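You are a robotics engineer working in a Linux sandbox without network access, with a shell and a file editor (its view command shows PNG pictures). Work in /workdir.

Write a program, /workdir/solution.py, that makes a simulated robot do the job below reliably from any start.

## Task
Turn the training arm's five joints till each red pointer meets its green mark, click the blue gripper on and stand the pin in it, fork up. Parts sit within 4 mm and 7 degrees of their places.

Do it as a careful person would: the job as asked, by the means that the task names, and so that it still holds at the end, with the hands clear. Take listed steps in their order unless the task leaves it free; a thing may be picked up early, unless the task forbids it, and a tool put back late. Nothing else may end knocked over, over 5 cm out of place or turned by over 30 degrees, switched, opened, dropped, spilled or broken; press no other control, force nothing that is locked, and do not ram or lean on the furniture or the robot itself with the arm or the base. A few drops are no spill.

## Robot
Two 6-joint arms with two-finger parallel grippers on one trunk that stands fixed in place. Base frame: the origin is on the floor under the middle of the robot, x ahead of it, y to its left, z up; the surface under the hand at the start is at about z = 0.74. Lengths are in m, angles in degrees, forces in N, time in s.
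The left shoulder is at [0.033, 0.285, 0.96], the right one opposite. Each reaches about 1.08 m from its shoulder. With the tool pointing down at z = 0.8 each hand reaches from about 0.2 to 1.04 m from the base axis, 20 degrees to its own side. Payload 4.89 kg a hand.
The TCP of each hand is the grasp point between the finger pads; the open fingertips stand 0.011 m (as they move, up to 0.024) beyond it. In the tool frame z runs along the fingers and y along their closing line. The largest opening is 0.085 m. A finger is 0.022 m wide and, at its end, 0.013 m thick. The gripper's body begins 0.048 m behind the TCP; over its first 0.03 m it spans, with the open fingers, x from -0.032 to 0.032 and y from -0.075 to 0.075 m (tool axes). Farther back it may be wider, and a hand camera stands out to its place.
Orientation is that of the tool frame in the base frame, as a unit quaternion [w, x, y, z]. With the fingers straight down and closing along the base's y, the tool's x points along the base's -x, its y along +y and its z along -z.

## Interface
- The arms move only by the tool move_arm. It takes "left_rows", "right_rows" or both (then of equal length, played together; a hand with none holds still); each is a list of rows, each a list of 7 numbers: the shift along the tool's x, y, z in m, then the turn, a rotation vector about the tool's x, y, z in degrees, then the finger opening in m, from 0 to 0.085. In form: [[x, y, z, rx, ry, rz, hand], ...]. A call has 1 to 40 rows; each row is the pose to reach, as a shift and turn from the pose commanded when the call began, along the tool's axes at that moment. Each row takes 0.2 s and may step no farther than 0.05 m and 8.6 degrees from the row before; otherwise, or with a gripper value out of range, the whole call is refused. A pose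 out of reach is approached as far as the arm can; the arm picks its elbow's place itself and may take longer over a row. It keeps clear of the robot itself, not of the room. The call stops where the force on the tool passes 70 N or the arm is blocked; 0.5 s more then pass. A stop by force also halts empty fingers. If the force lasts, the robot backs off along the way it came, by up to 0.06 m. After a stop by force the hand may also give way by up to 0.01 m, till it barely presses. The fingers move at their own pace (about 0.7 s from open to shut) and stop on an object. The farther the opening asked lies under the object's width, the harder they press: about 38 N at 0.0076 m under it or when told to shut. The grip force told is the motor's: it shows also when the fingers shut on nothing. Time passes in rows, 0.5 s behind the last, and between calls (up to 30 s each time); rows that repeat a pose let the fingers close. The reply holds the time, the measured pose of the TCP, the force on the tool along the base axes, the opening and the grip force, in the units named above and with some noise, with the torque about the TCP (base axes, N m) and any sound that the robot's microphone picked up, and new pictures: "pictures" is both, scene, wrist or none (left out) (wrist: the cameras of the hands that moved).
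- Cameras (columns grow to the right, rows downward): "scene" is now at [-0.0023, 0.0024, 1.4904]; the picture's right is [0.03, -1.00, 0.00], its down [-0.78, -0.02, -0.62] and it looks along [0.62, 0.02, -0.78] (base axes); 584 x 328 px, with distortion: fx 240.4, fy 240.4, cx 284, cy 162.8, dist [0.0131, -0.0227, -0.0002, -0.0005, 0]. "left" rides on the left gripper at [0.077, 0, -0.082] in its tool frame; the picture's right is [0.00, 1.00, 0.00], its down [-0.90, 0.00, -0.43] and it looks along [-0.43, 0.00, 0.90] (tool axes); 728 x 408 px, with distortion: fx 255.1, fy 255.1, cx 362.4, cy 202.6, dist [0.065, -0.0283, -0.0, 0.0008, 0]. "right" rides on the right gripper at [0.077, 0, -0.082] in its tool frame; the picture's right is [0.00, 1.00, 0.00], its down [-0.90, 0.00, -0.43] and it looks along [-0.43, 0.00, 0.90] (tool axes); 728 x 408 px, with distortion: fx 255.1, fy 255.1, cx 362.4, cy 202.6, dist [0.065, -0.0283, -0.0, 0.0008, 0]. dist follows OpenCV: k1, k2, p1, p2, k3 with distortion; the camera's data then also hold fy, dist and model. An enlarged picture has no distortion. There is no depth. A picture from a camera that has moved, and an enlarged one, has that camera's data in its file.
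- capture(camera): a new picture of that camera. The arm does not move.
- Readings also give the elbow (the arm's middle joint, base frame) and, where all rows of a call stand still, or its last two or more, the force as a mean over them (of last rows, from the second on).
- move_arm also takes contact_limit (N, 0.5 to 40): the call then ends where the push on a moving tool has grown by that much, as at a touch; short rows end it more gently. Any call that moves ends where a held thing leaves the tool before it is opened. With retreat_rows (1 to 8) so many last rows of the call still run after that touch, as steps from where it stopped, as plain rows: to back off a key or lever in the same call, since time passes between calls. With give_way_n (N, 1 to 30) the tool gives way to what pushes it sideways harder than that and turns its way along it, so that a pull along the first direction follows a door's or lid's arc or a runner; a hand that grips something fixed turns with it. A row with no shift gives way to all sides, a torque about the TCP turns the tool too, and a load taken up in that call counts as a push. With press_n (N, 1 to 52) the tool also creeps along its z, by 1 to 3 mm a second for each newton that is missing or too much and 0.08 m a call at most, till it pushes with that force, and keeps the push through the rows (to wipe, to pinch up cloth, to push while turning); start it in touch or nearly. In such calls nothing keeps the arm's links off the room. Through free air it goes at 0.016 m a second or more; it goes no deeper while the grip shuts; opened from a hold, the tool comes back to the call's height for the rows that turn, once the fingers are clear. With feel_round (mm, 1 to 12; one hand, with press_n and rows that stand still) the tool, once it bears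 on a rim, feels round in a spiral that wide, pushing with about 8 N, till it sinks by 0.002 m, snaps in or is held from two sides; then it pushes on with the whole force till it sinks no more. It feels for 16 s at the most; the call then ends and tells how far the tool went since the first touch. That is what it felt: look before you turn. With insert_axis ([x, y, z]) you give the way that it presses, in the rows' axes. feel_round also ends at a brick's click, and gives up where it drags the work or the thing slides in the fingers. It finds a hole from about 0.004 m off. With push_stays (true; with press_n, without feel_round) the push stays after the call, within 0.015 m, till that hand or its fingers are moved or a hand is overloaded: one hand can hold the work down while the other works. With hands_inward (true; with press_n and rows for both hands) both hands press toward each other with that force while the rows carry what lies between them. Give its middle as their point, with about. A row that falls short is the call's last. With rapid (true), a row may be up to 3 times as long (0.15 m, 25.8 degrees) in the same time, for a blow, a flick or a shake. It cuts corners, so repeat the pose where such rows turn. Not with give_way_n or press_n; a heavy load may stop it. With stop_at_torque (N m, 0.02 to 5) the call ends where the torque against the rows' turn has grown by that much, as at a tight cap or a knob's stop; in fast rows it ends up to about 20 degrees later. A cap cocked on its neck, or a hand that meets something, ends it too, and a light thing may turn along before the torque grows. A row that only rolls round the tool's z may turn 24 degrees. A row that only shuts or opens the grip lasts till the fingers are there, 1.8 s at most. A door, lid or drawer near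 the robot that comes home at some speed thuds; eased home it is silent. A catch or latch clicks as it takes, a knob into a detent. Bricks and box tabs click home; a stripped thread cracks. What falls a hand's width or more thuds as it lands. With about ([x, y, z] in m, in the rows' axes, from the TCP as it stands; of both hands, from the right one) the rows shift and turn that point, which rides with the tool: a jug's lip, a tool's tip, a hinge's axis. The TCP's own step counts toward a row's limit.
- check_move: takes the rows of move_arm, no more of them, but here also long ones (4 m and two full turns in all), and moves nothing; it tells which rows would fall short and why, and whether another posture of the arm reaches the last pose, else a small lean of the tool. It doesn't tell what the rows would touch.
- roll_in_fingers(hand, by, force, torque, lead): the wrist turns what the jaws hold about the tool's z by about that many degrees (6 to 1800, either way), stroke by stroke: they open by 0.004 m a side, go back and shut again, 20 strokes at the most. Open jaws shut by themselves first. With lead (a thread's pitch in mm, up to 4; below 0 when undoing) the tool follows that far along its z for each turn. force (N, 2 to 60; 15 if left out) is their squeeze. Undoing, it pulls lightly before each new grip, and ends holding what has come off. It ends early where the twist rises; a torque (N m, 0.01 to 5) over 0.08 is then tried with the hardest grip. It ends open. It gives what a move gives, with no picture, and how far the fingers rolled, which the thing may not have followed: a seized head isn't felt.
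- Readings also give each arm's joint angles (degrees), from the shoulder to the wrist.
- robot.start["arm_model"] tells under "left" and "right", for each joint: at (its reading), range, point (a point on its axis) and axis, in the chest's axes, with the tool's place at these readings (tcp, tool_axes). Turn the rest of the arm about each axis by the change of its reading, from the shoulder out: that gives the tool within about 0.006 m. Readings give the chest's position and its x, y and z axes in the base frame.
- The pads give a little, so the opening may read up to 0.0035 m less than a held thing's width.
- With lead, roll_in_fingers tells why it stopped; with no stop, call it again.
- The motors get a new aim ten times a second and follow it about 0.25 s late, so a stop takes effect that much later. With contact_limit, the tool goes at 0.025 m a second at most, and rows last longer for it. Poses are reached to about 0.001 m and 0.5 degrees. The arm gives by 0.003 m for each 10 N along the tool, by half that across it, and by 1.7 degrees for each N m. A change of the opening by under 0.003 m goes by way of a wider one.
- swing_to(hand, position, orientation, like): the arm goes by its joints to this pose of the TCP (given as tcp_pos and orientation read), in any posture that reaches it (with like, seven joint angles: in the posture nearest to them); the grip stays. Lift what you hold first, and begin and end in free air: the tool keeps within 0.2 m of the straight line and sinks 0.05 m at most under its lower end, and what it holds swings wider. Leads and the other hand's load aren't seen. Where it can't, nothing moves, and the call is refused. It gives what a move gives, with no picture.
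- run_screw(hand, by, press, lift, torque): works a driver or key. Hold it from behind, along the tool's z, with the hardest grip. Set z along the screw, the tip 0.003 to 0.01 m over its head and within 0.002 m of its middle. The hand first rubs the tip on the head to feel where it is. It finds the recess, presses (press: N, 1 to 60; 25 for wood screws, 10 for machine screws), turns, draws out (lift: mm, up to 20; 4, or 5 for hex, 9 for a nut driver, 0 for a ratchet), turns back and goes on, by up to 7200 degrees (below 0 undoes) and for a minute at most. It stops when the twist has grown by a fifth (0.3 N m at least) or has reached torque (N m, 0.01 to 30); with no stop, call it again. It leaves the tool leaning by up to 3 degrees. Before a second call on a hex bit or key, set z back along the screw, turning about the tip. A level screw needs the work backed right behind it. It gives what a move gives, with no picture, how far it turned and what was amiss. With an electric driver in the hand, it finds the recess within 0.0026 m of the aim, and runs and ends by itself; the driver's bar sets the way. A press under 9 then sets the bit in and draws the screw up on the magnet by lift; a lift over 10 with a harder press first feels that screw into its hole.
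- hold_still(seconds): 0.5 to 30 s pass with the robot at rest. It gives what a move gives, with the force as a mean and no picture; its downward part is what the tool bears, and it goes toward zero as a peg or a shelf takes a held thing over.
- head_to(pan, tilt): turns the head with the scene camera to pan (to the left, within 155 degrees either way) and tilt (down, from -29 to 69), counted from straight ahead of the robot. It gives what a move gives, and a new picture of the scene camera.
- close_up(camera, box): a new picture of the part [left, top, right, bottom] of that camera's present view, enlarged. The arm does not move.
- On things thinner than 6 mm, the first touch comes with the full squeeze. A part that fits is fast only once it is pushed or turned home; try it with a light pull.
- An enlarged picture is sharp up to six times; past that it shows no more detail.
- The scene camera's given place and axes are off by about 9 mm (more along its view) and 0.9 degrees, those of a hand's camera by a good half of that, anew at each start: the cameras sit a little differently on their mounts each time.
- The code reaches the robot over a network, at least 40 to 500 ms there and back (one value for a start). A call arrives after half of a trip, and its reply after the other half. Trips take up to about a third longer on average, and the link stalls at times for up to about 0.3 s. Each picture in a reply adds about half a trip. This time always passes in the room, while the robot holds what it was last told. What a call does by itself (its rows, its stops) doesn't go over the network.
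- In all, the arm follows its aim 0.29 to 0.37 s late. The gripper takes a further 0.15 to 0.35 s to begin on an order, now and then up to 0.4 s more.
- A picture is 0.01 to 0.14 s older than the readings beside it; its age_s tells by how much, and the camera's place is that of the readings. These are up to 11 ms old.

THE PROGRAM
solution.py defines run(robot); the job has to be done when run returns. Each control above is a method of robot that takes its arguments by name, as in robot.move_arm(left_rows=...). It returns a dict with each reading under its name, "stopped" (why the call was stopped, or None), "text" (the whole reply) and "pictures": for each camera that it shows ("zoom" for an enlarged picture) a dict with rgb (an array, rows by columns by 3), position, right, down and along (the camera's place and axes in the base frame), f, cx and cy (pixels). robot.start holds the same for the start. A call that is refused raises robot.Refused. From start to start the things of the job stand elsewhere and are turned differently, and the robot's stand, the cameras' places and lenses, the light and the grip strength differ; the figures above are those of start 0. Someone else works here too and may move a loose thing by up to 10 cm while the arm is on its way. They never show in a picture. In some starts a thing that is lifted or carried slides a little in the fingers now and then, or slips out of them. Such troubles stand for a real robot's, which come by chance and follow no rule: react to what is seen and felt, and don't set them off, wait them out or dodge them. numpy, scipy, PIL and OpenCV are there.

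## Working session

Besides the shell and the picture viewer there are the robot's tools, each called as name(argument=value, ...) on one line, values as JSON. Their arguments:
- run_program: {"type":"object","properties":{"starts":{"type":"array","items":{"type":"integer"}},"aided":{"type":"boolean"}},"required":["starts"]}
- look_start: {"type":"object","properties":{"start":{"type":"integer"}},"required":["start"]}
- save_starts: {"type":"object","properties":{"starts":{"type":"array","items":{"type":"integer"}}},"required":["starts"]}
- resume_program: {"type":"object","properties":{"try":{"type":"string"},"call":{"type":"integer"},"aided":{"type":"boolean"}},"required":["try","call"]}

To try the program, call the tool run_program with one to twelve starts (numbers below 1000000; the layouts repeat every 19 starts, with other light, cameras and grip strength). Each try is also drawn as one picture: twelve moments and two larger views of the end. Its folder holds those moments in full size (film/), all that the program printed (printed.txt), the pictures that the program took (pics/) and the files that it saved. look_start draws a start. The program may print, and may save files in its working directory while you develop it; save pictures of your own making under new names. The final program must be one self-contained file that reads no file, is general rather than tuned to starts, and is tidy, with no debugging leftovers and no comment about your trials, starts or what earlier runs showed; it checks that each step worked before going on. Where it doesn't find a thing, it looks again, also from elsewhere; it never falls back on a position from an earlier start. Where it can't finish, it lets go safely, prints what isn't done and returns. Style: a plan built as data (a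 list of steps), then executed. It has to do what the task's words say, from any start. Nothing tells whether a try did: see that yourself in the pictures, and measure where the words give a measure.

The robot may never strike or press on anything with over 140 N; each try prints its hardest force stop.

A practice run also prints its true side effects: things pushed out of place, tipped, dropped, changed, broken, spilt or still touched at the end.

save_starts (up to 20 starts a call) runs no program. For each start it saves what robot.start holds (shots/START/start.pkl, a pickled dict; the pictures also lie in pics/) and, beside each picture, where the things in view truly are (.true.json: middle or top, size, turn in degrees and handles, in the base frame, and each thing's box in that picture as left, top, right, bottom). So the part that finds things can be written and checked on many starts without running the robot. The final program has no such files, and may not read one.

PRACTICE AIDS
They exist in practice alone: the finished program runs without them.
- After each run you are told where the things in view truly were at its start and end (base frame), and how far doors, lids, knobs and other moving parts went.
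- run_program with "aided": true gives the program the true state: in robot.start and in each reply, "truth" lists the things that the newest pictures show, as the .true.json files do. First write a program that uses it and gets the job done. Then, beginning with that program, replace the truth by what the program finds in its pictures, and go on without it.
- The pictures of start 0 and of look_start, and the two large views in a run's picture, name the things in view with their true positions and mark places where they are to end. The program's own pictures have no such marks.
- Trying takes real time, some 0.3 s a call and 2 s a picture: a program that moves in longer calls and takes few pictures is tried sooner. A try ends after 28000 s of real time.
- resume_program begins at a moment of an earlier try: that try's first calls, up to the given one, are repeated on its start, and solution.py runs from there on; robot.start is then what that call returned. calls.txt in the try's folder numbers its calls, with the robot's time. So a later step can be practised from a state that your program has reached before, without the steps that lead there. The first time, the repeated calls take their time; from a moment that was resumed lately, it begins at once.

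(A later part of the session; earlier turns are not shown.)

```bash
cd /workdir; cat src/b_vision.py src/c_find.py dev/hook.py dev/lib.py build.sh
```

```text
# ---------------------------------------------------------------- fitting shapes to pictures

def _strokes(start, end, size, step):
    """Points along a straight edge, short of its corners, and their direction."""
    start, end = np.array(start, float), np.array(end, float)
    count = max(2, int(norm((end - start) * size) / step))
    margin = min(0.15, 1 / count)
    return start + np.outer(np.linspace(margin, 1 - margin, count), end - start), np.tile(end - start, (count, 1))


def edge_points(solid, eye, step):
    """The edges of a solid that face the eye: points and tangents in its unit coordinates."""
    eye = moved(inv(solid.map), eye)
    size = norm(solid.map[:3, :3], axis=0)
    found = [(np.zeros((0, 3)), np.zeros((0, 3)))]
    if solid.round:
        if "side" in solid.edges and norm(eye[:2]) > 1.05:
            for sign in (-1, 1):
                a = np.arctan2(eye[1], eye[0]) + sign * np.arccos(1 / norm(eye[:2]))
                found.append(_strokes([np.cos(a), np.sin(a), -1], [np.cos(a), np.sin(a), 1], size, step))
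        a = np.linspace(0, 2 * np.pi, max(12, int(2 * np.pi * size[0] / step)), endpoint=False)
        ring = np.c_[np.cos(a), np.sin(a), 0 * a]
        wall = ring @ eye > 1
        for name, end in (("top", 1), ("foot", -1)):
            face = eye[2] * end > 1
            seen = (wall | face) & (name in solid.edges) | (wall ^ face) & ("outline" in solid.edges)
            found.append((ring[seen] + end * Z, np.cross(Z, ring[seen])))
    else:
        for axis, u, v in product(range(3), (-1, 1), (-1, 1)):
            middle = np.roll([0.0, u, v], axis)
            faces = np.sum(middle * eye > 1)
            name = ("foot", "side", "top")[int(middle[2]) + 1]
            if faces and name in solid.edges or faces == 1 and "outline" in solid.edges:
                found.append(_strokes(middle - np.eye(3)[axis], middle + np.eye(3)[axis], size, step))
    return np.vstack([f[0] for f in found]), np.vstack([f[1] for f in found])


def hidden(points, eye, solids, owners=-1):
    """Which points lie behind a solid other than their owner."""
    behind = np.zeros(len(points), bool)
    length = norm(points - eye, axis=1)
    for index, solid in enumerate(solids):
        unit = inv(solid.map)
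        origin, rays = moved(unit, eye), (points - eye) @ unit[:3, :3].T + 1e-12
        first, second = (-1 - origin) / rays, (1 - origin) / rays
        enter, leave = np.minimum(first, second), np.maximum(first, second)
        if solid.round:
            a, b = (rays[:, :2] ** 2).sum(1), rays[:, :2] @ origin[:2]
            root = np.sqrt(np.maximum(b * b - a * (origin[:2] @ origin[:2] - 1), 0))
            enter[:, :2], leave[:, :2] = ((-b - root) / a)[:, None], ((-b + root) / a)[:, None]
        enter, leave = enter.max(1), leave.min(1)
        behind |= (enter < leave) & (leave > 0) & (enter < 1 - 0.0004 / length) & (owners != index)
    return behind


def camera_pose(picture):
    pose = shift(picture["position"])
    pose[:3, :3] = Rotation.from_matrix(
        np.column_stack([picture[axis] for axis in ("right", "down", "along")])).as_matrix()
    return pose


Edges = namedtuple("Edges", "owner unit pixel normal scale")


class View:
    """An enlarged picture. `mount` corrects its camera's given pose; `cover` are solids in the way."""

    def __init__(self, picture, mount, cover=()):
        self.rgb = np.ascontiguousarray(picture["rgb"])
        self.focal, self.centre = picture["f"], np.array([picture["cx"], picture["cy"]]) - 0.5
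        self.given, self.cover = camera_pose(picture), list(cover)
        self.pose = self.given @ pose_of(mount)
        self.tones = np.sqrt(self.rgb.astype(np.float32) * 255)
        self.soft = cv2.GaussianBlur(self.tones, (0, 0), 0.9)
        self.flows = {}

    def pixels(self, points):
        local = (points - self.pose[:3, 3]) @ self.pose[:3, :3]
        return local[..., :2] / np.maximum(local[..., 2:], 1e-3) * self.focal + self.centre

    def scale(self, points):
        """Pixels per metre at the points."""
        return self.focal / np.maximum((points - self.pose[:3, 3]) @ self.pose[:3, 2], 1e-3)

    def on_level(self, pixels, height):
        """Where the rays through the pixels meet a level plane."""
        flat = (np.asarray(pixels, float) - self.centre) / self.focal
        rays = flat @ self.pose[:3, :2].T + self.pose[:3, 2]
        return self.pose[:3, 3] + rays * (height - self.pose[2, 3]) / np.minimum(rays[..., 2:], -1e-3)

    def inside(self, pixels):
        return ((pixels > 4) & (pixels < np.array(self.rgb.shape[1::-1]) - 5)).all(-1)

    def edges(self, solids, step):
        """The solids' edges as they would show in this picture."""
        eye = self.pose[:3, 3]
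        found = [edge_points(solid, eye, step) for solid in solids]
        owner = np.concatenate([np.full(len(f[0]), k) for k, f in enumerate(found)])
        unit, tangent = np.vstack([f[0] for f in found]), np.vstack([f[1] for f in found])
        points = on_solids(solids, owner, unit)
        pixel = self.pixels(points)
        along = self.pixels(on_solids(solids, owner, unit + 0.01 * tangent)) - pixel
        normal = along[:, ::-1] * (-1, 1) / (norm(along, axis=1, keepdims=True) + 1e-12)
        seen = self.inside(pixel) & ~hidden(points, eye, solids + self.cover, owner)
        return Edges(owner[seen], unit[seen], pixel[seen], normal[seen], self.scale(points)[seen])

    def nearest(self, edges, reach):
        """For each edge point, the offset in pixels to the likeliest edge in the picture, and its weight."""
        reach = np.maximum(reach * edges.scale, 2.0)[:, None]
        steps = np.arange(-np.ceil(reach.max()) - 2, np.ceil(reach.max()) + 3)
        across = edges.pixel[:, None] + steps[:, None] * edges.normal[:, None]
        along = (edges.normal[:, ::-1] * (1, -1))[:, None]
        profile = sum(sampled(self.soft, across + k * along) for k in (-2, 0, 2)) / 3
        slope = norm(profile[:, 2:] - profile[:, :-2], axis=2)
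        before, at, after = slope[:, :-2], slope[:, 1:-1], slope[:, 2:]
        offset = steps[2:-2] + 0.5 * (before - after) / np.minimum(before - 2 * at + after, -1e-6)
        peak = (at >= before) & (at > after) & (at > 6) & (np.abs(offset) < reach)
        merit = np.where(peak, np.sqrt(at) * np.exp(-(steps[2:-2] / reach) ** 2), 0)
        best = np.arange(len(merit)), merit.argmax(1)
        return np.where(peak, offset, 0)[best], np.where(peak, np.minimum(at / 25, 1), 0)[best]

    def flow(self, blur):
        """The direction of the picture's edges as a doubled angle, of length 1 where they are clear."""
        if blur not in self.flows:
            soft = cv2.GaussianBlur(self.tones, (0, 0), 0.8 * blur + 0.5)
            gx, gy = (cv2.Sobel(soft, -1, *order) * blur / 4 for order in ((1, 0), (0, 1)))
            xx, yy, xy = (gx * gx).sum(2), (gy * gy).sum(2), (gx * gy).sum(2)
            self.flows[blur] = np.dstack([xx - yy, 2 * xy]) / (xx + yy + 15 ** 2)[..., None]
        return self.flows[blur]

    def best_slide(self, edges, span, grain):
        """The slide in pixels, within span, that lays the edges best on the picture's, and its score."""
        if len(edges.pixel) < 10:
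            return np.zeros(2), 0.0
        scale = np.median(edges.scale)
        blur = max(1, int(grain * scale))
        steps = np.arange(-int(span * scale / blur), int(span * scale / blur) + 1) * float(blur)
        slides = np.stack(np.meshgrid(steps, steps), -1).reshape(-1, 2)
        some = np.linspace(0, len(edges.pixel) - 1, min(len(edges.pixel), 250)).astype(int)
        nx, ny = edges.normal[some].T
        flow = sampled(self.flow(blur), edges.pixel[some, None] + slides, cv2.BORDER_CONSTANT)
        scores = np.einsum("psk,kp->s", flow, np.array([nx * nx - ny * ny, 2 * nx * ny])) / len(some)
        return slides[scores.argmax()], float(scores.max())


def sampled(image, pixels, border=cv2.BORDER_REPLICATE):
    return cv2.remap(image, pixels.astype(np.float32), None, cv2.INTER_LINEAR, borderMode=border)


def on_solids(solids, owner, unit):
    maps = np.array([solid.map for solid in solids])[owner]
    return np.einsum("nij,nj->ni", maps[:, :3, :3], unit) + maps[:, :3, 3]


FINE = (0.003, 0.002, 0.0015, 0.001, 0.0007)


def fit(model, spread, views, spans=(), reaches=FINE, step=0.002):
    """The changes, of about the given spread, with which model(changes) matches the views best.

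    The model returns solids and may move the views' cameras. Each of the spans first
    slides the whole outline by up to that far; the reaches then bound the search per point.
    """
    spread = np.array(spread, float)
    free = np.flatnonzero(spread)
    changes = np.zeros(len(spread))
    for span, reach in [(span, 0.003) for span in spans] + [(0, reach) for reach in reaches]:
        solids = model(changes)
        matches = []
        for view in views:
            edges = view.edges(solids, step)
            if len(edges.pixel):
                if span:
                    edges = edges._replace(pixel=edges.pixel + view.best_slide(edges, span, span / 20)[0])
                offset, weight = view.nearest(edges, reach)
                matches.append((view, edges, edges.pixel + offset[:, None] * edges.normal, weight))
        if not matches:
            break

        def misses(trial):
            shapes = model(trial)
            return np.concatenate([
                ((view.pixels(on_solids(shapes, e.owner, e.unit)) - target) * e.normal).sum(1) / e.scale
                for view, e, target, _ in matches])

        miss, strength = misses(changes), np.concatenate([match[3] for match in matches])
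        slopes = np.column_stack([misses(changes + nudge) - miss for nudge in np.diag(spread / 1000)[free]]) * 1000
        prior, move = changes[free] / spread[free], np.zeros(len(free))
        for _ in range(6):
            weight = strength / (1 + ((miss + slopes @ move) / (span / 2 or reach / 3)) ** 2) ** 2 / MM ** 2
            move = -np.linalg.solve(slopes.T @ (slopes * weight[:, None]) + np.eye(len(free)),
                                    slopes.T @ (weight * miss) + prior)
        changes[free] += move * spread[free]
    model(changes)
    return changes


def support(solids, views, others=(), step=0.0015):
    """The share of the solids' visible edges that the pictures bear out; low if they hardly show."""
    hits = []
    for view in views:
        edges = view.edges(solids + unlined(others), step)
        if len(edges.pixel):
            offset, weight = view.nearest(edges, 0.001)
            hits += list((weight > 0) & (np.abs(offset) < np.maximum(0.0005 * edges.scale, 0.8)))
    return sum(hits) / (len(hits) + 10)


def unlined(solids):
    """The solids as mere cover, with no edges to match."""
    return [solid._replace(edges=[]) for solid in solids]


# ---------------------------------------------------------------- finding things

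def colour_mask(view, colour):
    rgb = cv2.GaussianBlur(view.rgb, (0, 0), 0.8).astype(np.float32) / 255
    hue, saturation, value = cv2.split(cv2.cvtColor(rgb, cv2.COLOR_RGB2HSV))
    bench = (2 * rgb[..., 1] > 1.09 * (rgb[..., 0] + rgb[..., 2])) & (hue > 60) & (hue < 190)
    if colour == "black":
        return ~bench & (saturation < 0.35) & (value < 0.62 * np.median(value[bench] if bench.any() else value))
    return {"orange": (hue > 10) & (hue < 34) & (saturation > 0.5),
            "blue": (hue > 195) & (hue < 245) & (saturation > 0.45),
            "bench": bench, "other": ~bench}[colour]


def spots(view, colour, height, least, most):
    """Where patches of that colour and about that size lie, if they are at that height."""
    mask = cv2.morphologyEx(colour_mask(view, colour).astype(np.uint8), cv2.MORPH_CLOSE, np.ones((3, 3)))
    _, _, stats, centres = cv2.connectedComponentsWithStats(mask)
    places = view.on_level(centres[1:], height)
    sizes = np.sqrt(stats[1:, cv2.CC_STAT_AREA]) / view.scale(places)
    return places[(sizes > least) & (sizes < most)]


def likeliest(view, solids, poses, span, others=()):
    """The poses, each slid on its level by up to span to suit the picture, the best first."""
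    rated = []
    for pose in poses:
        edges = view.edges(placed(solids, pose) + unlined(others), span / 8)
        slide, score = view.best_slide(edges, span, span / 12)
        foot = pose[:3, 3]
        rated.append((score, shift(view.on_level(view.pixels(foot) + slide, foot[2]) - foot) @ pose))
    return [pose for score, pose in sorted(rated, key=lambda pair: -pair[0]) if score > 0]


def fitted(solids, pose, views, spread, others=(), frame=None, **options):
    """The pose that suits the views best. The spread applies along and about the frame's axes."""
    frame = shift(pose[:3, 3]) if frame is None else frame

    def changed(changes):
        return frame @ pose_of(changes) @ inv(frame) @ pose

    return changed(fit(lambda changes: placed(solids, changed(changes)) + unlined(others), spread, views,
                       step=0.001, **options))


ON_LEVEL = (0.004, 0.004, 0, 0, 0, 6)
SURE = 0.6


def best_match(view, solids, poses, span, others=(), tries=3):
    """The pose near one of the given that the picture bears out best, and how well."""
    matches = [(None, 0.0)]
    for pose in likeliest(view, solids, poses, span, others)[:tries]:
        pose = fitted(solids, pose, [view], ON_LEVEL, others)
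        matches.append((pose, support(placed(solids, pose), [view], others)))
    return max(matches, key=lambda match: match[1])


def turned_about(place, rest=np.eye(4), whole=360):
    return [shift(place) @ turn(Z, yaw) @ rest for yaw in range(0, whole, 12)]


def arm_guesses(view, table):
    """Poses of the training arm's base, taking each orange patch for its shoulder's cap."""
    cap = moved(link_poses(np.eye(4), LEAFLET_ANGLES)[2], (0.02, 0, 0))
    return [shift(spot) @ turn(Z, yaw) @ shift(-cap)
            for spot in spots(view, "orange", table + cap[2], 0.015, 0.05) for yaw in range(-36, 37, 12)]


def leaflet_walls(view, table, known):
    """Points on upright walls over the lower edges of tall, bright things such as the leaflets."""
    bench = cv2.medianBlur(colour_mask(view, "bench").astype(np.uint8), 5)
    light = cv2.blur(view.rgb.mean(2), (3, 3))
    rows, columns = np.nonzero(((bench[5:-3] > bench[4:-4]) & (light[:-8] > 1.15 * light[8:]))[:, ::4])
    feet = view.on_level(np.c_[4 * columns, rows + 5], table)
    feet = feet[~hidden(feet, view.pose[:3, 3], known)]
    walls = feet[:, None] + np.outer(np.arange(0, 0.3, 0.015), Z)
    if len(walls):
        walls = walls[sampled(bench, view.pixels(walls[:, 1:12])).mean(1) < 0.1]
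    return walls.reshape(-1, 3)




# ======================= dev logging
import pickle, time
np.set_printoptions(precision=2, suppress=True, linewidth=200)
LOG = open('log.txt', 'w')
KEEP = []
def log(*a):
    print(*a, file=LOG, flush=True)
def keep(tag, view, solids, others=()):
    im = view.rgb[..., ::-1].copy()
    for p in view.edges(solids + unlined(others), 0.0015).pixel:
        cv2.circle(im, tuple(int(round(v * 16)) for v in p), 10, (0, 255, 255), -1, cv2.LINE_AA, 4)
    if view.rgb.shape[1] > 600: im = cv2.rotate(im, cv2.ROTATE_180)
    cv2.putText(im, tag, (3, 14), 0, 0.5, (0, 0, 255), 1)
    cv2.imwrite(f'ov_{len(KEEP):03d}.jpg', im); KEEP.append(tag)
    return len(KEEP) - 1
def wrap(cls, name, after=None, before=None):
    f = getattr(cls, name) if cls else globals()[name]
    def g(*a, **k):
        if before: before(*a, **k)
        r = f(*a, **k)
        if after: after(r, *a, **k)
        return r
    setattr(cls, name, g) if cls else globals().__setitem__(name, g)
def v6(p):
    v = vector_of(p); return np.r_[v[:3] * 1000, v[3:]]
TRUE = {}
NOW = [0]
def seen(r, hand, reply):
    NOW[0] = reply.get('t', NOW[0])
    for k in reply.get('truth') or []: TRUE[k['name']] = k
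    if reply.get('stopped'): log('   STOPPED', reply['stopped'][:150], hand.force)
    if 'heard:' in reply['text'] and 'snap' in reply['text'] or 'pop' in reply['text'] or 'thud' in reply['text']:
        log('   heard', [l for l in reply['text'].splitlines() if l.startswith('heard')])
wrap(Hand, 'note', seen)
wrap(Job, 'carry_out', None, lambda j, s: log('==', s.words, 't', NOW[0], 'cpu', round(time.process_time())))
wrap(Job, 'recover', None, lambda j: log('   RECOVER', j.attempt))
wrap(Job, 'calibrate', lambda r, j: log('calibrated', j.hand.name, v6(j.base), j.angles, j.hand.mount * [1000, 1000, 1000, 1, 1, 1]))
wrap(Job, 'find_arm', lambda r, j: log('arm', v6(j.base), len(j.walls)))
wrap(Job, 'confirm_angles', lambda r, j, views, n=5: log('angles', j.angles, 'offset %.1f' % (j.offset() * 1000), 'support', np.array([j.link_support(views, k, j.angles) or 0 for k in range(6)]), keep('arm', views[-2], j.arm()), keep('arm', views[-1], j.arm())))
wrap(Job, 'felt_angles', lambda r, j, *a: log('   felt', r, 'F', j.hand.force))
wrap(Job, 'close_in', lambda r, j, tool, w: log('grip', j.hand.name, 'tilt %.0f' % tilt_of(tool), 'w', w, j.hand.width, 'off', v6(inv(tool) @ j.hand.pose), 'F', j.hand.force - r, j.hand.joints.round()))
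wrap(Hand, 'relax', lambda r, h, f: log('   relaxed', h.force - f))
wrap(None, 'best_match', lambda r, view, solids, poses, span, others=(), **k: log('match', len(solids), None if r[0] is None else v6(r[0]), '%.2f' % r[1], None if r[0] is None else keep('match', view, placed(solids, r[0]), others)))
_sight = Job.sight
def sight(j, seat, *a):
    h = j.hand; held = h.load[1]; views = []
    f = h.view
    h.view = lambda *b: views.append(f(*b)) or views[-1]
    try:
        r = _sight(j, seat, *a)
    finally:
        del h.view
        if h.load:
            P = placed(h.load[0].solids, h.pose @ h.load[1])
            log('sight held', v6(h.load[1] @ inv(held)), 'support', support(P, views[-1:], j.arm()), keep('sight', views[-1], P + j.arm()))
    log('      seat', v6(r @ inv(seat))[:3])
    SEAT[:] = [r]
    return r
SEAT = []
Job.sight = sight
def loaded(r, j):
    if SEAT and j.hand.load:
        log('   at', v6(inv(SEAT[0]) @ j.hand.pose @ j.hand.load[1])[:3].round(1), 'F', j.hand.force, *j.hand.sounds)
wrap(Job, 'check_load', loaded)
wrap(Job, 'let_go', lambda *a: SEAT.clear())
_sits = Job.sits
def sits(j, part, views):
    r = _sits(j, part, views); seat = j.flange() @ part.seat; o = j.arm()[:-len(part.solids)]
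    p = fitted(part.solids, seat, views, (0.001, 0.001, 0.003, 2, 2, 4), o, seat)
    log('sits', r, v6(inv(seat) @ p), support(placed(part.solids, p), views, o)); return r
Job.sits = sits
import glob,json,pickle,sys
exec(''.join(open(f).read() for f in sorted(glob.glob('/workdir/src/*.py'))))
def load(path):
    p=json.load(open(path.replace('.png','.json'))); p['rgb']=cv2.imread(path)[...,::-1].copy(); return p
def asview(rgb,f,c,given,mount=np.zeros(6)):
    return View(dict(rgb=rgb,f=f,cx=c[0]+.5,cy=c[1]+.5,position=given[:3,3],right=given[:3,0],down=given[:3,1],along=given[:3,2]),mount)
def draw(view,solids,step=0.002,col=(0,255,255),im=None,k=1,all_edges=False):
    if im is None: im=cv2.resize(view.rgb[...,::-1],None,fx=k,fy=k,interpolation=cv2.INTER_CUBIC)
    if all_edges: solids=[s._replace(edges=['side','top','foot']) for s in solids]
    e=view.edges(solids,step)
    for p in e.pixel: cv2.circle(im,tuple(int(round(v*16)) for v in (p+.5)*k-.5),10,col,-1,cv2.LINE_AA,4)
    return im
def sheet(out,ims,cols,scale=1.0):
    H=max(i.shape[0] for i in ims);W=max(i.shape[1] for i in ims)
    ims=[cv2.copyMakeBorder(i,0,H-i.shape[0],0,W-i.shape[1],cv2.BORDER_CONSTANT) for i in ims]
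    while len(ims)%cols: ims.append(np.zeros_like(ims[0]))
    m=np.vstack([np.hstack(ims[i:i+cols]) for i in range(0,len(ims),cols)])
    if scale!=1: m=cv2.resize(m,None,fx=scale,fy=scale,interpolation=cv2.INTER_AREA)
    cv2.imwrite(out,m)
def truth(start):
    out={}
    for c in('left','right','scene'):
        for k in json.load(open(f'/workdir/shots/{start%19}/pics/000_{c}.true.json'))['things']: out[k['name']]=k
    return out
class Fake:
    def __init__(s,n): s.start=pickle.load(open(f'/workdir/shots/{n%19}/start.pkl','rb'))
BASES={0:(.655,-.01),9:(.655,-.01),1:(.555,-.06),13:(.555,-.06),16:(.555,-.06),2:(.605,-.11),3:(.555,-.11),12:(.555,-.11),18:(.555,-.11),4:(.805,-.16),8:(.805,-.16),5:(.455,-.11),6:(.455,-.11),7:(.505,-.06),11:(.505,-.06),17:(.505,-.06),10:(.505,-.11),14:(.605,-.01),15:(.555,-.16)}
def fakejob(n):
    j=Job(Fake(n)); j.base=shift((*BASES[n],0.7393)); t=truth(n)
    L=t.get('leaflet') or truth(4)['leaflet']
    P=shift((*L['centre'][:2],0.74))@turn(Z,L['yaw']+90)
    j.walls=moved(P,[(-0.097,y,z) for y in np.arange(-.21,.21,.008) for z in np.arange(0,.3,.015)])
    return j,t
np.set_printoptions(precision=3,suppress=True,linewidth=200)
#!/bin/sh
cd /workdir
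cat src/*.py "$@" > solution.py
python3 -c "import ast;ast.parse(open('solution.py').read())" && wc -l solution.py
```

```bash
cd /workdir; wc -l runs/016_start*/log.txt runs/015_start0/log.txt; ls runs/016_start6 | head -30; cat runs/016_start6/printed.txt | head -30
```

```text
  186 runs/016_start1/log.txt
  235 runs/016_start4/log.txt
   28 runs/016_start5/log.txt
  228 runs/016_start6/log.txt
  121 runs/015_start0/log.txt
  798 total
calls.txt
film
film.png
log.txt
ov_000.jpg
ov_001.jpg
ov_002.jpg
ov_003.jpg
ov_004.jpg
ov_005.jpg
ov_006.jpg
ov_007.jpg
ov_008.jpg
ov_009.jpg
ov_010.jpg
ov_011.jpg
ov_012.jpg
ov_013.jpg
ov_014.jpg
ov_015.jpg
ov_016.jpg
ov_017.jpg
ov_018.jpg
ov_019.jpg
ov_020.jpg
ov_021.jpg
ov_022.jpg
ov_023.jpg
ov_024.jpg
ov_025.jpg
While trying to stand the pin in the gripper: the pin caught on the way into its seat.
While trying to stand the pin in the gripper: the pin caught on the way into its seat.
While trying to stand the pin in the gripper: the pin caught on the way into its seat.
While trying to stand the pin in the gripper: the pin caught on the way into its seat.
While trying to stand the pin in the gripper: the pin caught on the way into its seat.
While trying to stand the pin in the gripper: the pin caught on the way into its seat.
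While trying to stand the pin in the gripper: the pin caught on the way into its seat.
While trying to stand the pin in the gripper: the pin caught on the way into its seat.
Stopped (no luck in 8 tries). Not done: stand the pin in the gripper; take the hands clear.
```

```bash
cd /workdir; sed -n '/click the blue/,$p' runs/016_start6/log.txt | cut -c1-170 | head -90
```

```text
== click the blue gripper on t 408.0 cpu 49
match 3 [424.04  96.87 738.71   0.     0.    94.72] 0.94 19
match 5 [ 357.43 -309.21  738.71    0.      0.      0.19] 0.77 20
match 5 [ 356.17 -308.43  738.71    0.      0.      0.52] 0.95 21
grip right tilt 0 w 0.025 0.0249 off [ 0.08 -0.57 -0.76  0.   -0.34  0.17] F [-1.3 -0.4  0.1] [ -4.   8. 153. 162.  90.  -5.]
sight held [-0.02 -0.2   0.12  0.17  0.22 -0.16] support 0.8826086956521739 22
      seat [0.12 0.44 0.  ]
   at [ 0.3 -0.6 15.2] F [ 0.2 -0.2 -1.3]
sight held [ 0.03  0.11 -0.19  0.04  0.15 -0.02] support 0.8913043478260869 23
      seat [0.09 0.55 0.  ]
   at [-0.4 -0.3 12.3] F [-0.6  0.3 -1. ]
sight held [ 0.08  0.02  0.06  0.06 -0.12 -0.03] support 0.8826086956521739 24
      seat [0.14 0.46 0.  ]
   at [ 0.2 -0.6 10.9] F [-0.4 -0.7 -0.9]
   at [ 0.1  0.6 10. ] F [ 0.8 -0.3 -0.1]
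   at [0.1 0.5 8.6] F [ 0.2 -0.7 -1.3]
   at [ 0.  -0.4  8.5] F [-0.2  0.1 -0.7]
   at [ 0.2 -0.4  7.5] F [ 0.8 -0.7 -0.5]
   at [ 0.6 -0.6  6.9] F [ 0.6 -0.7  1.1]
   at [-0.7  0.3  5.5] F [ 0.1 -1.   0.2]
   at [-0.7  0.4  4.5] F [ 0.2 -0.1 -0.3]
   at [0.  0.4 3.4] F [-0.4  0.9 -1.7]
   at [0.2 0.4 2.4] F [ 0.2 -0.3  0.2]
   at [0.4 0.3 1.2] F [ 1.2 -0.7  0.9]
   at [0.4 0.3 1.2] F [-0.3  0.  -0.6]
   at [ 0.3 -0.4  1.1] F [ 1.7 -0.2 -0.1]
   at [ 0.3 -0.4  0.6] F [-0.4  0.6  1.8]
   heard ['heard: snap']
   at [ 0.1  0.1 -0.1] F [ 1.6 -2.6 -0.1] snap
angles [-0.66 -0.19  0.13  0.18  0.61] offset 1.5 support [0.52 0.77 0.75 0.83 0.73 0.79] 25 26
sits True [-0.32  0.67  0.1   1.67 -0.    0.32] 0.8003952569169961
== stand the pin in the gripper t 509.5 cpu 64
match 3 [424.04  96.88 738.71   0.     0.    94.73] 0.94 27
match 8 [424.41  96.97 742.71   0.     0.   117.51] 0.62 28
match 8 [424.29  96.91 742.71   0.     0.   117.61] 0.82 29
grip right tilt 0 w 0.018 0.0176 off [-0.78  0.6   0.02  0.17  0.28  0.21] F [ 0.8  0.4 -0.4] [ 43.  34. 100. 134.  90.  15.]
sight held [-0.03  0.47  0.16  0.25  0.67  0.03] support 0.8507462686567164 30
      seat [-0.34  0.61  0.  ]
   at [-0.2 -0.3 20.5] F [ 0.  -0.1 -0.6]
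sight held [-0.09 -0.07 -0.01  0.1  -0.02 -0.06] support 0.9024390243902439 31
      seat [-0.12  0.43  0.01]
   at [ 0.1 -0.4 17.6] F [-0.3  0.3 -0.8]
sight held [-0.02 -0.    0.01 -0.05 -0.05 -0.06] support 0.8861386138613861 32
      seat [-0.2   0.39  0.01]
   at [-0.3 -0.7 17.6] F [ 0.3  0.5 -0.7]
   at [-0.2  0.3 15.6] F [-0.5 -0.3 -1.5]
   at [-0.2  0.3 15.6] F [ 0.4  0.3 -1.6]
   at [-0.4  0.3 14. ] F [ 0.3 -0.2 -1.1]
   at [-0.3  0.2 12.8] F [-0.1 -0.3 -1. ]
   at [-0.7 -0.5 11.6] F [ 1.5 -0.9 -0.9]
   at [ 0.1 -0.8 10.5] F [ 0.9 -1.2 -0.1]
   at [ 0.  -0.8  9.4] F [ 1.3 -0.9 -2. ]
   at [-0.9 -0.2  9.3] F [ 1.5  1.  -0.6]
   at [ 0.1 -0.5  8. ] F [ 3.3 -1.9 -0.9]
   at [ 0.3 -0.3  7.1] F [ 4.1 -1.1 -0.1]
   at [ 0.7 -0.2  6.6] F [ 3.5 -0.9  0.3]
   at [-0.1  0.   5.6] F [ 3.  -0.1  0.7]
   at [-0.   0.2  4.8] F [3.4 0.7 1.5]
   RECOVER 0
   at [-2.   2.2 34.9] F [ 0.  -0.6 -0.7]
sight held [ 0.09 -0.11 -0.02 -0.05 -0.26 -0.05] support 0.8872549019607843 33
      seat [-0.69  0.75 -0.01]
   at [ 0.1 -0.  20.1] F [-0.8 -0.2 -0.8]
sight held [-0.08  0.25  0.01 -0.09  0.   -0.03] support 0.885 34
      seat [-0.62  0.96 -0.01]
   at [-0.  -0.1 18.3] F [-0.5 -0.9 -1.2]
sight held [ 0.36 -0.21  0.06 -0.07  0.01 -0.06] support 0.8606965174129353 35
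      seat [-0.52  0.8  -0.01]
   at [ 0.1  0.  17.1] F [ 0.8  0.4 -0.7]
   at [ 0.2 -0.2 16.1] F [ 0.1 -0.3 -0.9]
   at [ 0.2 -0.2 16.1] F [-0.6  0.1 -0.7]
   at [ 0.1  0.1 14.6] F [ 0.1 -0.9 -0.1]
   at [-0.2 -0.2 12.6] F [ 0.9 -0.1  0.5]
   at [-0.4 -0.5 12.1] F [ 1.3 -0.3  2. ]
   RECOVER 1
   at [-3.3  1.1 34.6] F [-0.4 -1.1 -0.8]
sight held [-0.06 -0.24 -0.01  0.01 -0.16 -0.06] support 0.8679245283018868 36
      seat [-0.89  1.04 -0.02]
   at [ 0.4  0.1 20.8] F [-0.4 -0.7 -0.7]
sight held [-0.27  0.14  0.04 -0.05  0.07 -0.04] support 0.8829268292682927 37
      seat [-0.6   0.77 -0.02]
   at [-0.  -0.2 18.3] F [ 0.8  0.2 -0.8]
sight held [-0.29 -0.09 -0.05 -0.02  0.02 -0.05] support 0.8708133971291866 38
      seat [-0.48  0.85 -0.01]
   at [-0.4 -0.4 17.1] F [-0.1 -0.8 -0.7]
   at [-0.  -0.3 15.7] F [ 0.3 -0.2 -0.7]
   at [-0.2 -0.4 14.4] F [-0.9 -0.6 -0.9]
   at [-0.6  0.1 13.8] F [ 0.9  0.7 -1.3]
   at [-0.1 -0.5 12.9] F [ 0.2  0.2 -0.3]
   at [ 0.4 -0.9 12.3] F [ 1.3 -0.3  1.5]
```

```bash
cd /workdir; cut -c1-175 runs/016_start5/log.txt; cat runs/016_start5/printed.txt; echo; grep -v '^   at\|^sight\|^      seat' runs/016_start4/log.txt | cut -c1-175 | head -70
```

```text
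== take the hands out of view t 0.0 cpu 1
== find the training arm t 8.4 cpu 1
== measure the training arm t 8.4 cpu 3
angles [-45.12  59.78 -59.75 119.95  90.67] offset 360.9 support [0.78 0.7  0.73 0.84 0.73 0.67] 0 1
calibrated right [ 455.25 -109.36  738.68    0.      0.      0.35] [-45.12  59.78 -59.75 119.95  90.67] [ 2.14 -0.3  -2.79 -0.23  0.26 -0.43]
== get the blue gripper out from under the arm's way t 58.0 cpu 11
match 3 [303.16  32.67 738.68   0.     0.   115.9 ] 0.95 2
match 5 [ 413.41 -236.41  738.68    0.      0.     -4.29] 0.84 3
== turn the turret to its mark t 58.0 cpu 18
grip right tilt 23 w 0.024 0.0231 off [ 0.18 -0.08 -0.05 -0.1  -0.07 -0.02] F [ 0.4 -2.   1.1] [36. 34. 76. 88. 94. -9.]
   felt [  0.21  60.01 -60.07 119.95  90.67] F [1.8 1.5 0.5]
   relaxed [1.1 1.2 0.6]
angles [  0.32  59.95 -59.71 119.97  90.67] offset 278.7 support [0.62 0.75 0.68 0.76 0.7  0.8 ] 4 5
== turn the shoulder to its mark t 123.8 cpu 21
grip right tilt 45 w 0.024 0.0232 off [-0.18 -0.08  0.37  0.25 -0.09  0.13] F [-0.2  0.2 -0.2] [ 52.  34.  81.  77. 117. 150.]
   felt [  0.26   0.85 -60.24 119.97  90.67] F [ 2.2  5.  -0.6]
   felt [  0.21   0.5  -60.33 119.97  90.67] F [-2.2  6.4 -2.7]
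   felt [  0.14   0.21 -60.03 119.97  90.67] F [-4.5  3.4  3.6]
   relaxed [-1.7  1.7 -0.3]
angles [  0.33   0.24 -59.42 119.98  90.67] offset 117.4 support [0.44 0.72 0.7  0.86 0.78 0.56] 6 7
== turn the elbow to its mark t 196.4 cpu 26
   RECOVER 0
angles [  0.24   0.32 -59.46 120.03  89.65] offset 117.7 support [0.64 0.4  0.61 0.85 0.74 0.77] 8 9
   RECOVER 1
angles [  0.41   0.66 -60.04 120.36  90.12] offset 118.1 support [0.61 0.   0.68 0.84 0.9  0.54] 10 11
   RECOVER 2
angles [  0.25   0.18 -59.26 120.55 169.13] offset 117.4 support [0.35 0.24 0.53 0.56 0.71 0.8 ] 12 13
   RECOVER 3
While trying to turn the elbow to its mark: there is no room to turn the elbow.
While trying to turn the elbow to its mark: there is no room to turn the elbow.
While trying to turn the elbow to its mark: there is no room to turn the elbow.
While trying to turn the elbow to its mark: there is no room to turn the elbow.
Stopped (no luck in 4 tries). Not done: turn the elbow to its mark; turn the wrist to its mark; turn the flange to its mark; true the joints up; click the blue gripper on; stand the pin in the gripper; take the hands clear.

== take the hands out of view t 0.0 cpu 1
== find the training arm t 7.2 cpu 1
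== measure the training arm t 7.2 cpu 2
angles [-45.2   59.97 -59.82 120.11  90.08] offset 361.5 support [0.75 0.72 0.77 0.88 0.78 0.78] 0 1
calibrated right [ 804.74 -160.19  739.04    0.      0.      0.51] [-45.2   59.97 -59.82 120.11  90.08] [ 1.47 -0.76 -7.03  0.21  0.14 -0.08]
== get the blue gripper out from under the arm's way t 42.9 cpu 10
match 3 [843.67 102.85 739.04   0.     0.   108.15] 0.92 2
match 5 [ 721.06 -396.04  739.04    0.      0.      7.81] 0.76 3
== turn the turret to its mark t 42.9 cpu 14
grip right tilt 0 w 0.024 0.0232 off [ 0.65  0.08 -0.3  -0.13  0.16  0.13] F [ 1.8 -3.   0.1] [ 18.  60.  32.  92.  90. -27.]
   felt [ -0.07  60.09 -59.87 120.11  90.08] F [ 3.   0.4 -0.8]
   relaxed [ 1.9 -0.3  0.5]
angles [  0.07  60.31 -59.68 120.11  90.08] offset 280.1 support [0.76 0.59 0.43 0.79 0.76 0.87] 4 5
== turn the shoulder to its mark t 91.2 cpu 17
grip right tilt 31 w 0.024 0.0232 off [-0.09  0.37 -0.19 -0.15 -0.12 -0.22] F [1.3 0.2 1.1] [ 28.  53.  48.  85. 117. 121.]
   felt [  0.28   0.59 -60.32 120.11  90.08] F [-1.6  2.1  0.9]
   felt [  0.     0.51 -60.21 120.11  90.08] F [-0.5  4.6  3.2]
   felt [ -0.02   0.24 -60.13 120.11  90.08] F [ 0.2  4.3 -0.1]
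   felt [  0.22   0.22 -60.2  120.11  90.08] F [-0.3  6.4  0.3]
   relaxed [1.4 1.8 2.7]
angles [  0.74   0.86 -59.73 120.1   90.08] offset 117.9 support [0.66 0.7  0.39 0.81 0.84 0.48] 6 7
== turn the elbow to its mark t 139.5 cpu 20
grip right tilt 29 w 0.024 0.0231 off [-0.27  0.16 -0.19 -0.2  -0.06  0.19] F [0.6 0.3 1.8] [ -0.  28.  83. 111.  61.  89.]
   felt [  0.82   1.18  -1.82 120.1   90.08] F [-1.1  2.4  3.1]
   felt [  0.65   1.17  -1.18 120.1   90.08] F [0.5 4.4 5.3]
   felt [  0.46   0.39  -0.22 120.1   90.08] F [0.8 4.7 5.6]
   felt [  0.26   0.15  -0.08 120.1   90.08] F [3.2 4.9 6.5]
   relaxed [-0.9  1.6 -0.2]
angles [ -0.26  -0.4   -0.27 120.1   90.08] offset 198.2 support [0.4  0.68 0.49 0.8  0.71 0.84] 8 9
== turn the wrist to its mark t 184.6 cpu 23
grip right tilt 29 w 0.033 0.0344 off [-0.16  0.26  0.01 -0.33 -0.23  0.07] F [ 0.5 -2.   0.1] [ 27.  47.  65.  98. 116. 120.]
   felt [ 0.09 -0.32 -0.05 60.88 89.78] F [ 2.9 -1.2  0.3]
   relaxed [ 0.   1.6 -1.8]
angles [ 0.84 -0.21 -0.58 61.05 89.89] offset 113.7 support [0.39 0.78 0.43 0.57 0.83 0.65] 10 11
grip right tilt 30 w 0.033 0.0343 off [-0.85  0.17  0.75 -0.15 -0.18 -0.04] F [ 2.5 -1.5 -0.4] [ 28.  45.  62.  92. 117. 120.]
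   felt [ 0.11  0.48 -0.35 -0.46 89.85] F [-2.9  1.5 -1.6]
   felt [-0.01  0.27 -0.19 -0.17 89.99] F [0.1 0.8 2.7]
   relaxed [-1.6 -0.3 -0.5]
angles [ 1.12 -0.09 -0.66  1.97 89.52] offset 1.7 support [0.27 0.61 0.41 0.52 0.59 0.52] 12 13
== turn the flange to its mark t 267.7 cpu 29
grip right tilt 1 w 0.02 0.0212 off [0.09 0.09 0.45 0.15 0.03 0.23] F [-4.2  0.7 -0.3] [ 15.  30.  80. 110.  91.  14.]
   felt [ 0.21 -0.19 -0.31  0.41 -0.07] F [0.9 2.3 4.2]
   relaxed [0.8 0.5 1.1]
   RECOVER 0
angles [ 0.75 -0.17  0.12 -0.1   0.65] offset 2.2 support [0.65 0.45 0.71 0.92 0.76 0.62] 14 15
== true the joints up t 323.1 cpu 43
grip right tilt 0 w 0.033 0.0346 off [ 0.1   0.35  0.06 -0.19 -0.   -0.15] F [0.4 0.3 0. ] [ 14.  30.  81. 111.  90.  12.]
   felt [ 0.47  0.41 -0.1  -0.65 -0.41] F [ 1.1 -0.7  0.2]
   felt [-0.06  0.21 -0.01 -0.09  0.12] F [-2.5  0.  -2.5]
   relaxed [0.4 0.1 1.2]
   RECOVER 0
grip right tilt 0 w 0.033 0.0349 off [ 0.89  0.22 -0.3   0.36  0.12  0.06] F [-1.5  1.4  0.7] [ 15.  30.  81. 111.  90.  13.]
   felt [ 1.08  1.06 -0.82  0.22 -0.55] F [-5.2 -0.2  2.5]
   felt [ 0.95  0.98 -0.79  0.03 -0.89] F [-3.8 -0.4  3.2]
   felt [ 0.7   0.94 -0.71 -0.11 -0.75] F [-6.9  0.   3.1]
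   felt [ 0.56  1.2  -0.71 -0.36 -0.61] F [-6.5 -0.4  4. ]
   relaxed [-4.6  1.2  0.3]
angles [-0.06 -0.17  0.54 -1.03 -0.25] offset 2.1 support [0.48 0.46 0.59 0.82 0.64 0.51] 16 17
grip right tilt 1 w 0.033 0.0343 off [ 0.41  0.36  0.4  -0.03 -0.   -0.03] F [-3.  -0.2  0. ] [ 14.  30.  81. 112.  89.  14.]
   felt [ 0.33  0.85  0.21 -1.4  -0.61] F [ 0.7  0.9 -0.9]
   felt [ 0.33  0.74 -0.02 -0.95 -0.15] F [-1.1  2.2 -5.8]
   felt [ 0.32  0.81 -0.21 -0.71 -0.15] F [-3.6  0.6 -5.5]
   felt [ 0.32  0.79 -0.37 -0.42 -0.59] F [-2.7  0.  -6. ]
   relaxed [-0.7  1.8  0.3]
angles [ 0.18 -0.16 -0.23  0.38  0.15] offset 0.6 support [0.63 0.48 0.68 0.87 0.78 0.51] 18 19
angles [ 0.16 -0.19 -0.25  0.1   0.68] offset 1.1 support [0.79 0.61 0.82 0.9  0.8  0.55] 20 21
== click the blue gripper on t 442.1 cpu 62
match 3 [843.69 102.85 739.04   0.     0.   108.17] 0.92 22
match 5 [ 721.06 -396.01  739.04    0.      0.      8.22] 0.77 23
match 5 [ 733.34 -405.68  739.04    0.      0.    -63.69] 0.02 24
```

```bash
cd /workdir; sed -n '/click the blue/,$p' runs/016_start1/log.txt | cut -c1-150 | head -24; grep -c . runs/016_start5/calls.txt; tail -30 runs/016_start5/calls.txt | cut -c1-150
```

```text
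== click the blue gripper on t 333.6 cpu 33
match 3 [485.75 245.92 738.93   0.     0.    78.9 ] 0.93 16
match 5 [490.37  71.35 738.93   0.     0.   152.44] 0.68 17
match 5 [488.82  70.48 738.93   0.     0.   150.35] 0.90 18
grip right tilt 15 w 0.042 0.042 off [ 0.39 -0.16  0.23  0.09 -0.24  0.02] F [ 0.3 -1.4  0.4] [ 39.  44.  83. 113.  95. 160.]
sight held [-0.68 -0.2  -0.46 -0.04 -0.42 -0.04] support 0.8626609442060086 19
      seat [-0.46  0.11 -0.01]
   at [ 0.2 -0.3 15. ] F [ 0.1 -0.2 -0.8]
sight held [ 0.12 -0.12 -0.06 -0.05 -0.11 -0.04] support 0.9012875536480687 20
      seat [-0.45 -0.12 -0.01]
   at [ 0.   0.4 12.8] F [ 0.5 -0.3 -0.9]
sight held [-0.02 -0.17 -0.1  -0.06  0.28  0.02] support 0.9032258064516129 21
      seat [-0.23 -0.18 -0.01]
   at [-1.1 -0.4 11.5] F [ 1.  -0.1 -0.6]
   at [-1.3 -0.5 10.8] F [ 0.2  0.4 -0.2]
   at [0.1 0.4 9.2] F [ 0.1 -0.5 -0.2]
   at [ 0.1 -0.2  8.2] F [-0.3 -0.3 -1.4]
   at [ 0.1 -0.2  8.2] F [ 0.5 -0.6 -0.3]
   at [-0.3  0.2  7.1] F [ 3.3 -1.1  2.3]
   at [-0.4  0.4  6.8] F [3.7 0.3 2.6]
   RECOVER 0
   at [ 0.4  1.1 30.5] F [ 0.1 -0.1 -1.1]
sight held [-0.05  0.35  0.06 -0.11 -0.08 -0.02] support 0.8969957081545065 22
      seat [-0.88 -0.57 -0.02]
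343
314 347.3 s check_move
315 348.0 s check_move
316 348.6 s check_move
317 349.2 s check_move
318 349.8 s check_move
319 350.3 s check_move
320 350.9 s check_move
321 351.6 s check_move
322 352.2 s check_move
323 352.8 s check_move
324 353.4 s check_move
325 354.0 s check_move
326 354.6 s check_move
327 355.2 s check_move
328 355.9 s check_move
329 356.5 s check_move
330 357.0 s check_move
331 357.7 s check_move
332 358.3 s check_move
333 358.8 s check_move
334 359.3 s check_move
335 359.9 s check_move
336 360.4 s check_move
337 361.0 s check_move
338 361.6 s check_move
339 362.1 s check_move
340 362.8 s check_move
341 363.4 s check_move
342 363.9 s check_move
343 367.2 s move_arm
```

```bash
cd /workdir; grep -v '^   at\|^sight\|^      seat' runs/016_start4/log.txt | cut -c1-175 | sed -n '70,90p'; cat dev/mont.py; python3 dev/mont.py /tmp/a.png 3 -s0.7 runs/016_start4/ov_023.jpg runs/016_start4/ov_024.jpg runs/016_start4/ov_025.jpg runs/016_start4/ov_012.jpg runs/016_start4/ov_013.jpg runs/016_start5/ov_013.jpg
```

```text
match 5 [ 733.34 -405.68  739.04    0.      0.    -63.69] 0.02 24
   RECOVER 0
match 3 [843.68 102.84 739.04   0.     0.   108.16] 0.92 25
match 5 [ 794.16 -365.48  739.04    0.      0.     12.54] 0.70 26
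match 5 [ 791.52 -364.31  739.04    0.      0.     14.18] 0.94 27
grip right tilt 0 w 0.025 0.0249 off [ 0.21  0.06 -0.14  0.    0.    0.17] F [-0.6 -0.6  0. ] [ -6.  47.  81. 128.  90. -20.]
   heard ['heard: snap']
angles [ 0.39  0.18  0.33  0.67 -1.5 ] offset 1.6 support [0.66 0.49 0.65 0.83 0.71 0.62] 31 32
sits True [-0.5   0.48 -0.23  0.9   1.38  1.25] 0.739406779661017
== stand the pin in the gripper t 569.0 cpu 81
match 3 [843.68 102.85 739.04   0.     0.   108.16] 0.92 33
match 8 [844.21 102.96 743.04   0.     0.   132.34] 0.74 34
angles [0.78 0.18 0.12 0.58 0.44] offset 0.8 support [0.82 0.63 0.74 0.83 0.79 0.92] 35 36
calibrated left [ 804.96 -160.27  738.      0.      0.     -0.28] [0.78 0.18 0.12 0.58 0.44] [-2.96  3.36 -2.99  0.18  0.15  0.33]
match 8 [844.31 103.6  743.04   0.     0.   131.25] 0.81 37
grip left tilt 0 w 0.018 0.0176 off [-0.35 -0.04 -0.36 -0.05  0.47  0.39] F [-1.4 -0.5 -0.8] [ 13.  60.  50. 110.  90.  54.]
   RECOVER 0
   RECOVER 1
   RECOVER 2
   RECOVER 3
   RECOVER 4
import sys,cv2,numpy as np
def mont(out,files,cols,rot=False,scale=1.0):
    ims=[cv2.imread(f) for f in files]
    if rot: ims=[cv2.rotate(i,cv2.ROTATE_180) for i in ims]
    H=max(i.shape[0] for i in ims);W=max(i.shape[1] for i in ims)
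    ims=[cv2.copyMakeBorder(i,0,H-i.shape[0],0,W-i.shape[1],cv2.BORDER_CONSTANT) for i in ims]
    for i,f in zip(ims,files): cv2.putText(i,'/'.join(f.split('/')[-3::2])[:-4],(3,14),0,0.5,(0,255,255),1)
    while len(ims)%cols: ims.append(np.zeros_like(ims[0]))
    m=np.vstack([np.hstack(ims[i:i+cols]) for i in range(0,len(ims),cols)])
    if scale!=1: m=cv2.resize(m,None,fx=scale,fy=scale,interpolation=cv2.INTER_AREA if scale<1 else cv2.INTER_CUBIC)
    cv2.imwrite(out,m)
if __name__=='__main__':
    a=sys.argv[1:]; rot='-r' in a; a=[x for x in a if x!='-r']
    sc=[float(x[2:]) for x in a if x.startswith('-s')]; a=[x for x in a if not x.startswith('-s')]
    mont(a[0],a[2:],int(a[1]),rot,sc[0] if sc else 1)
```

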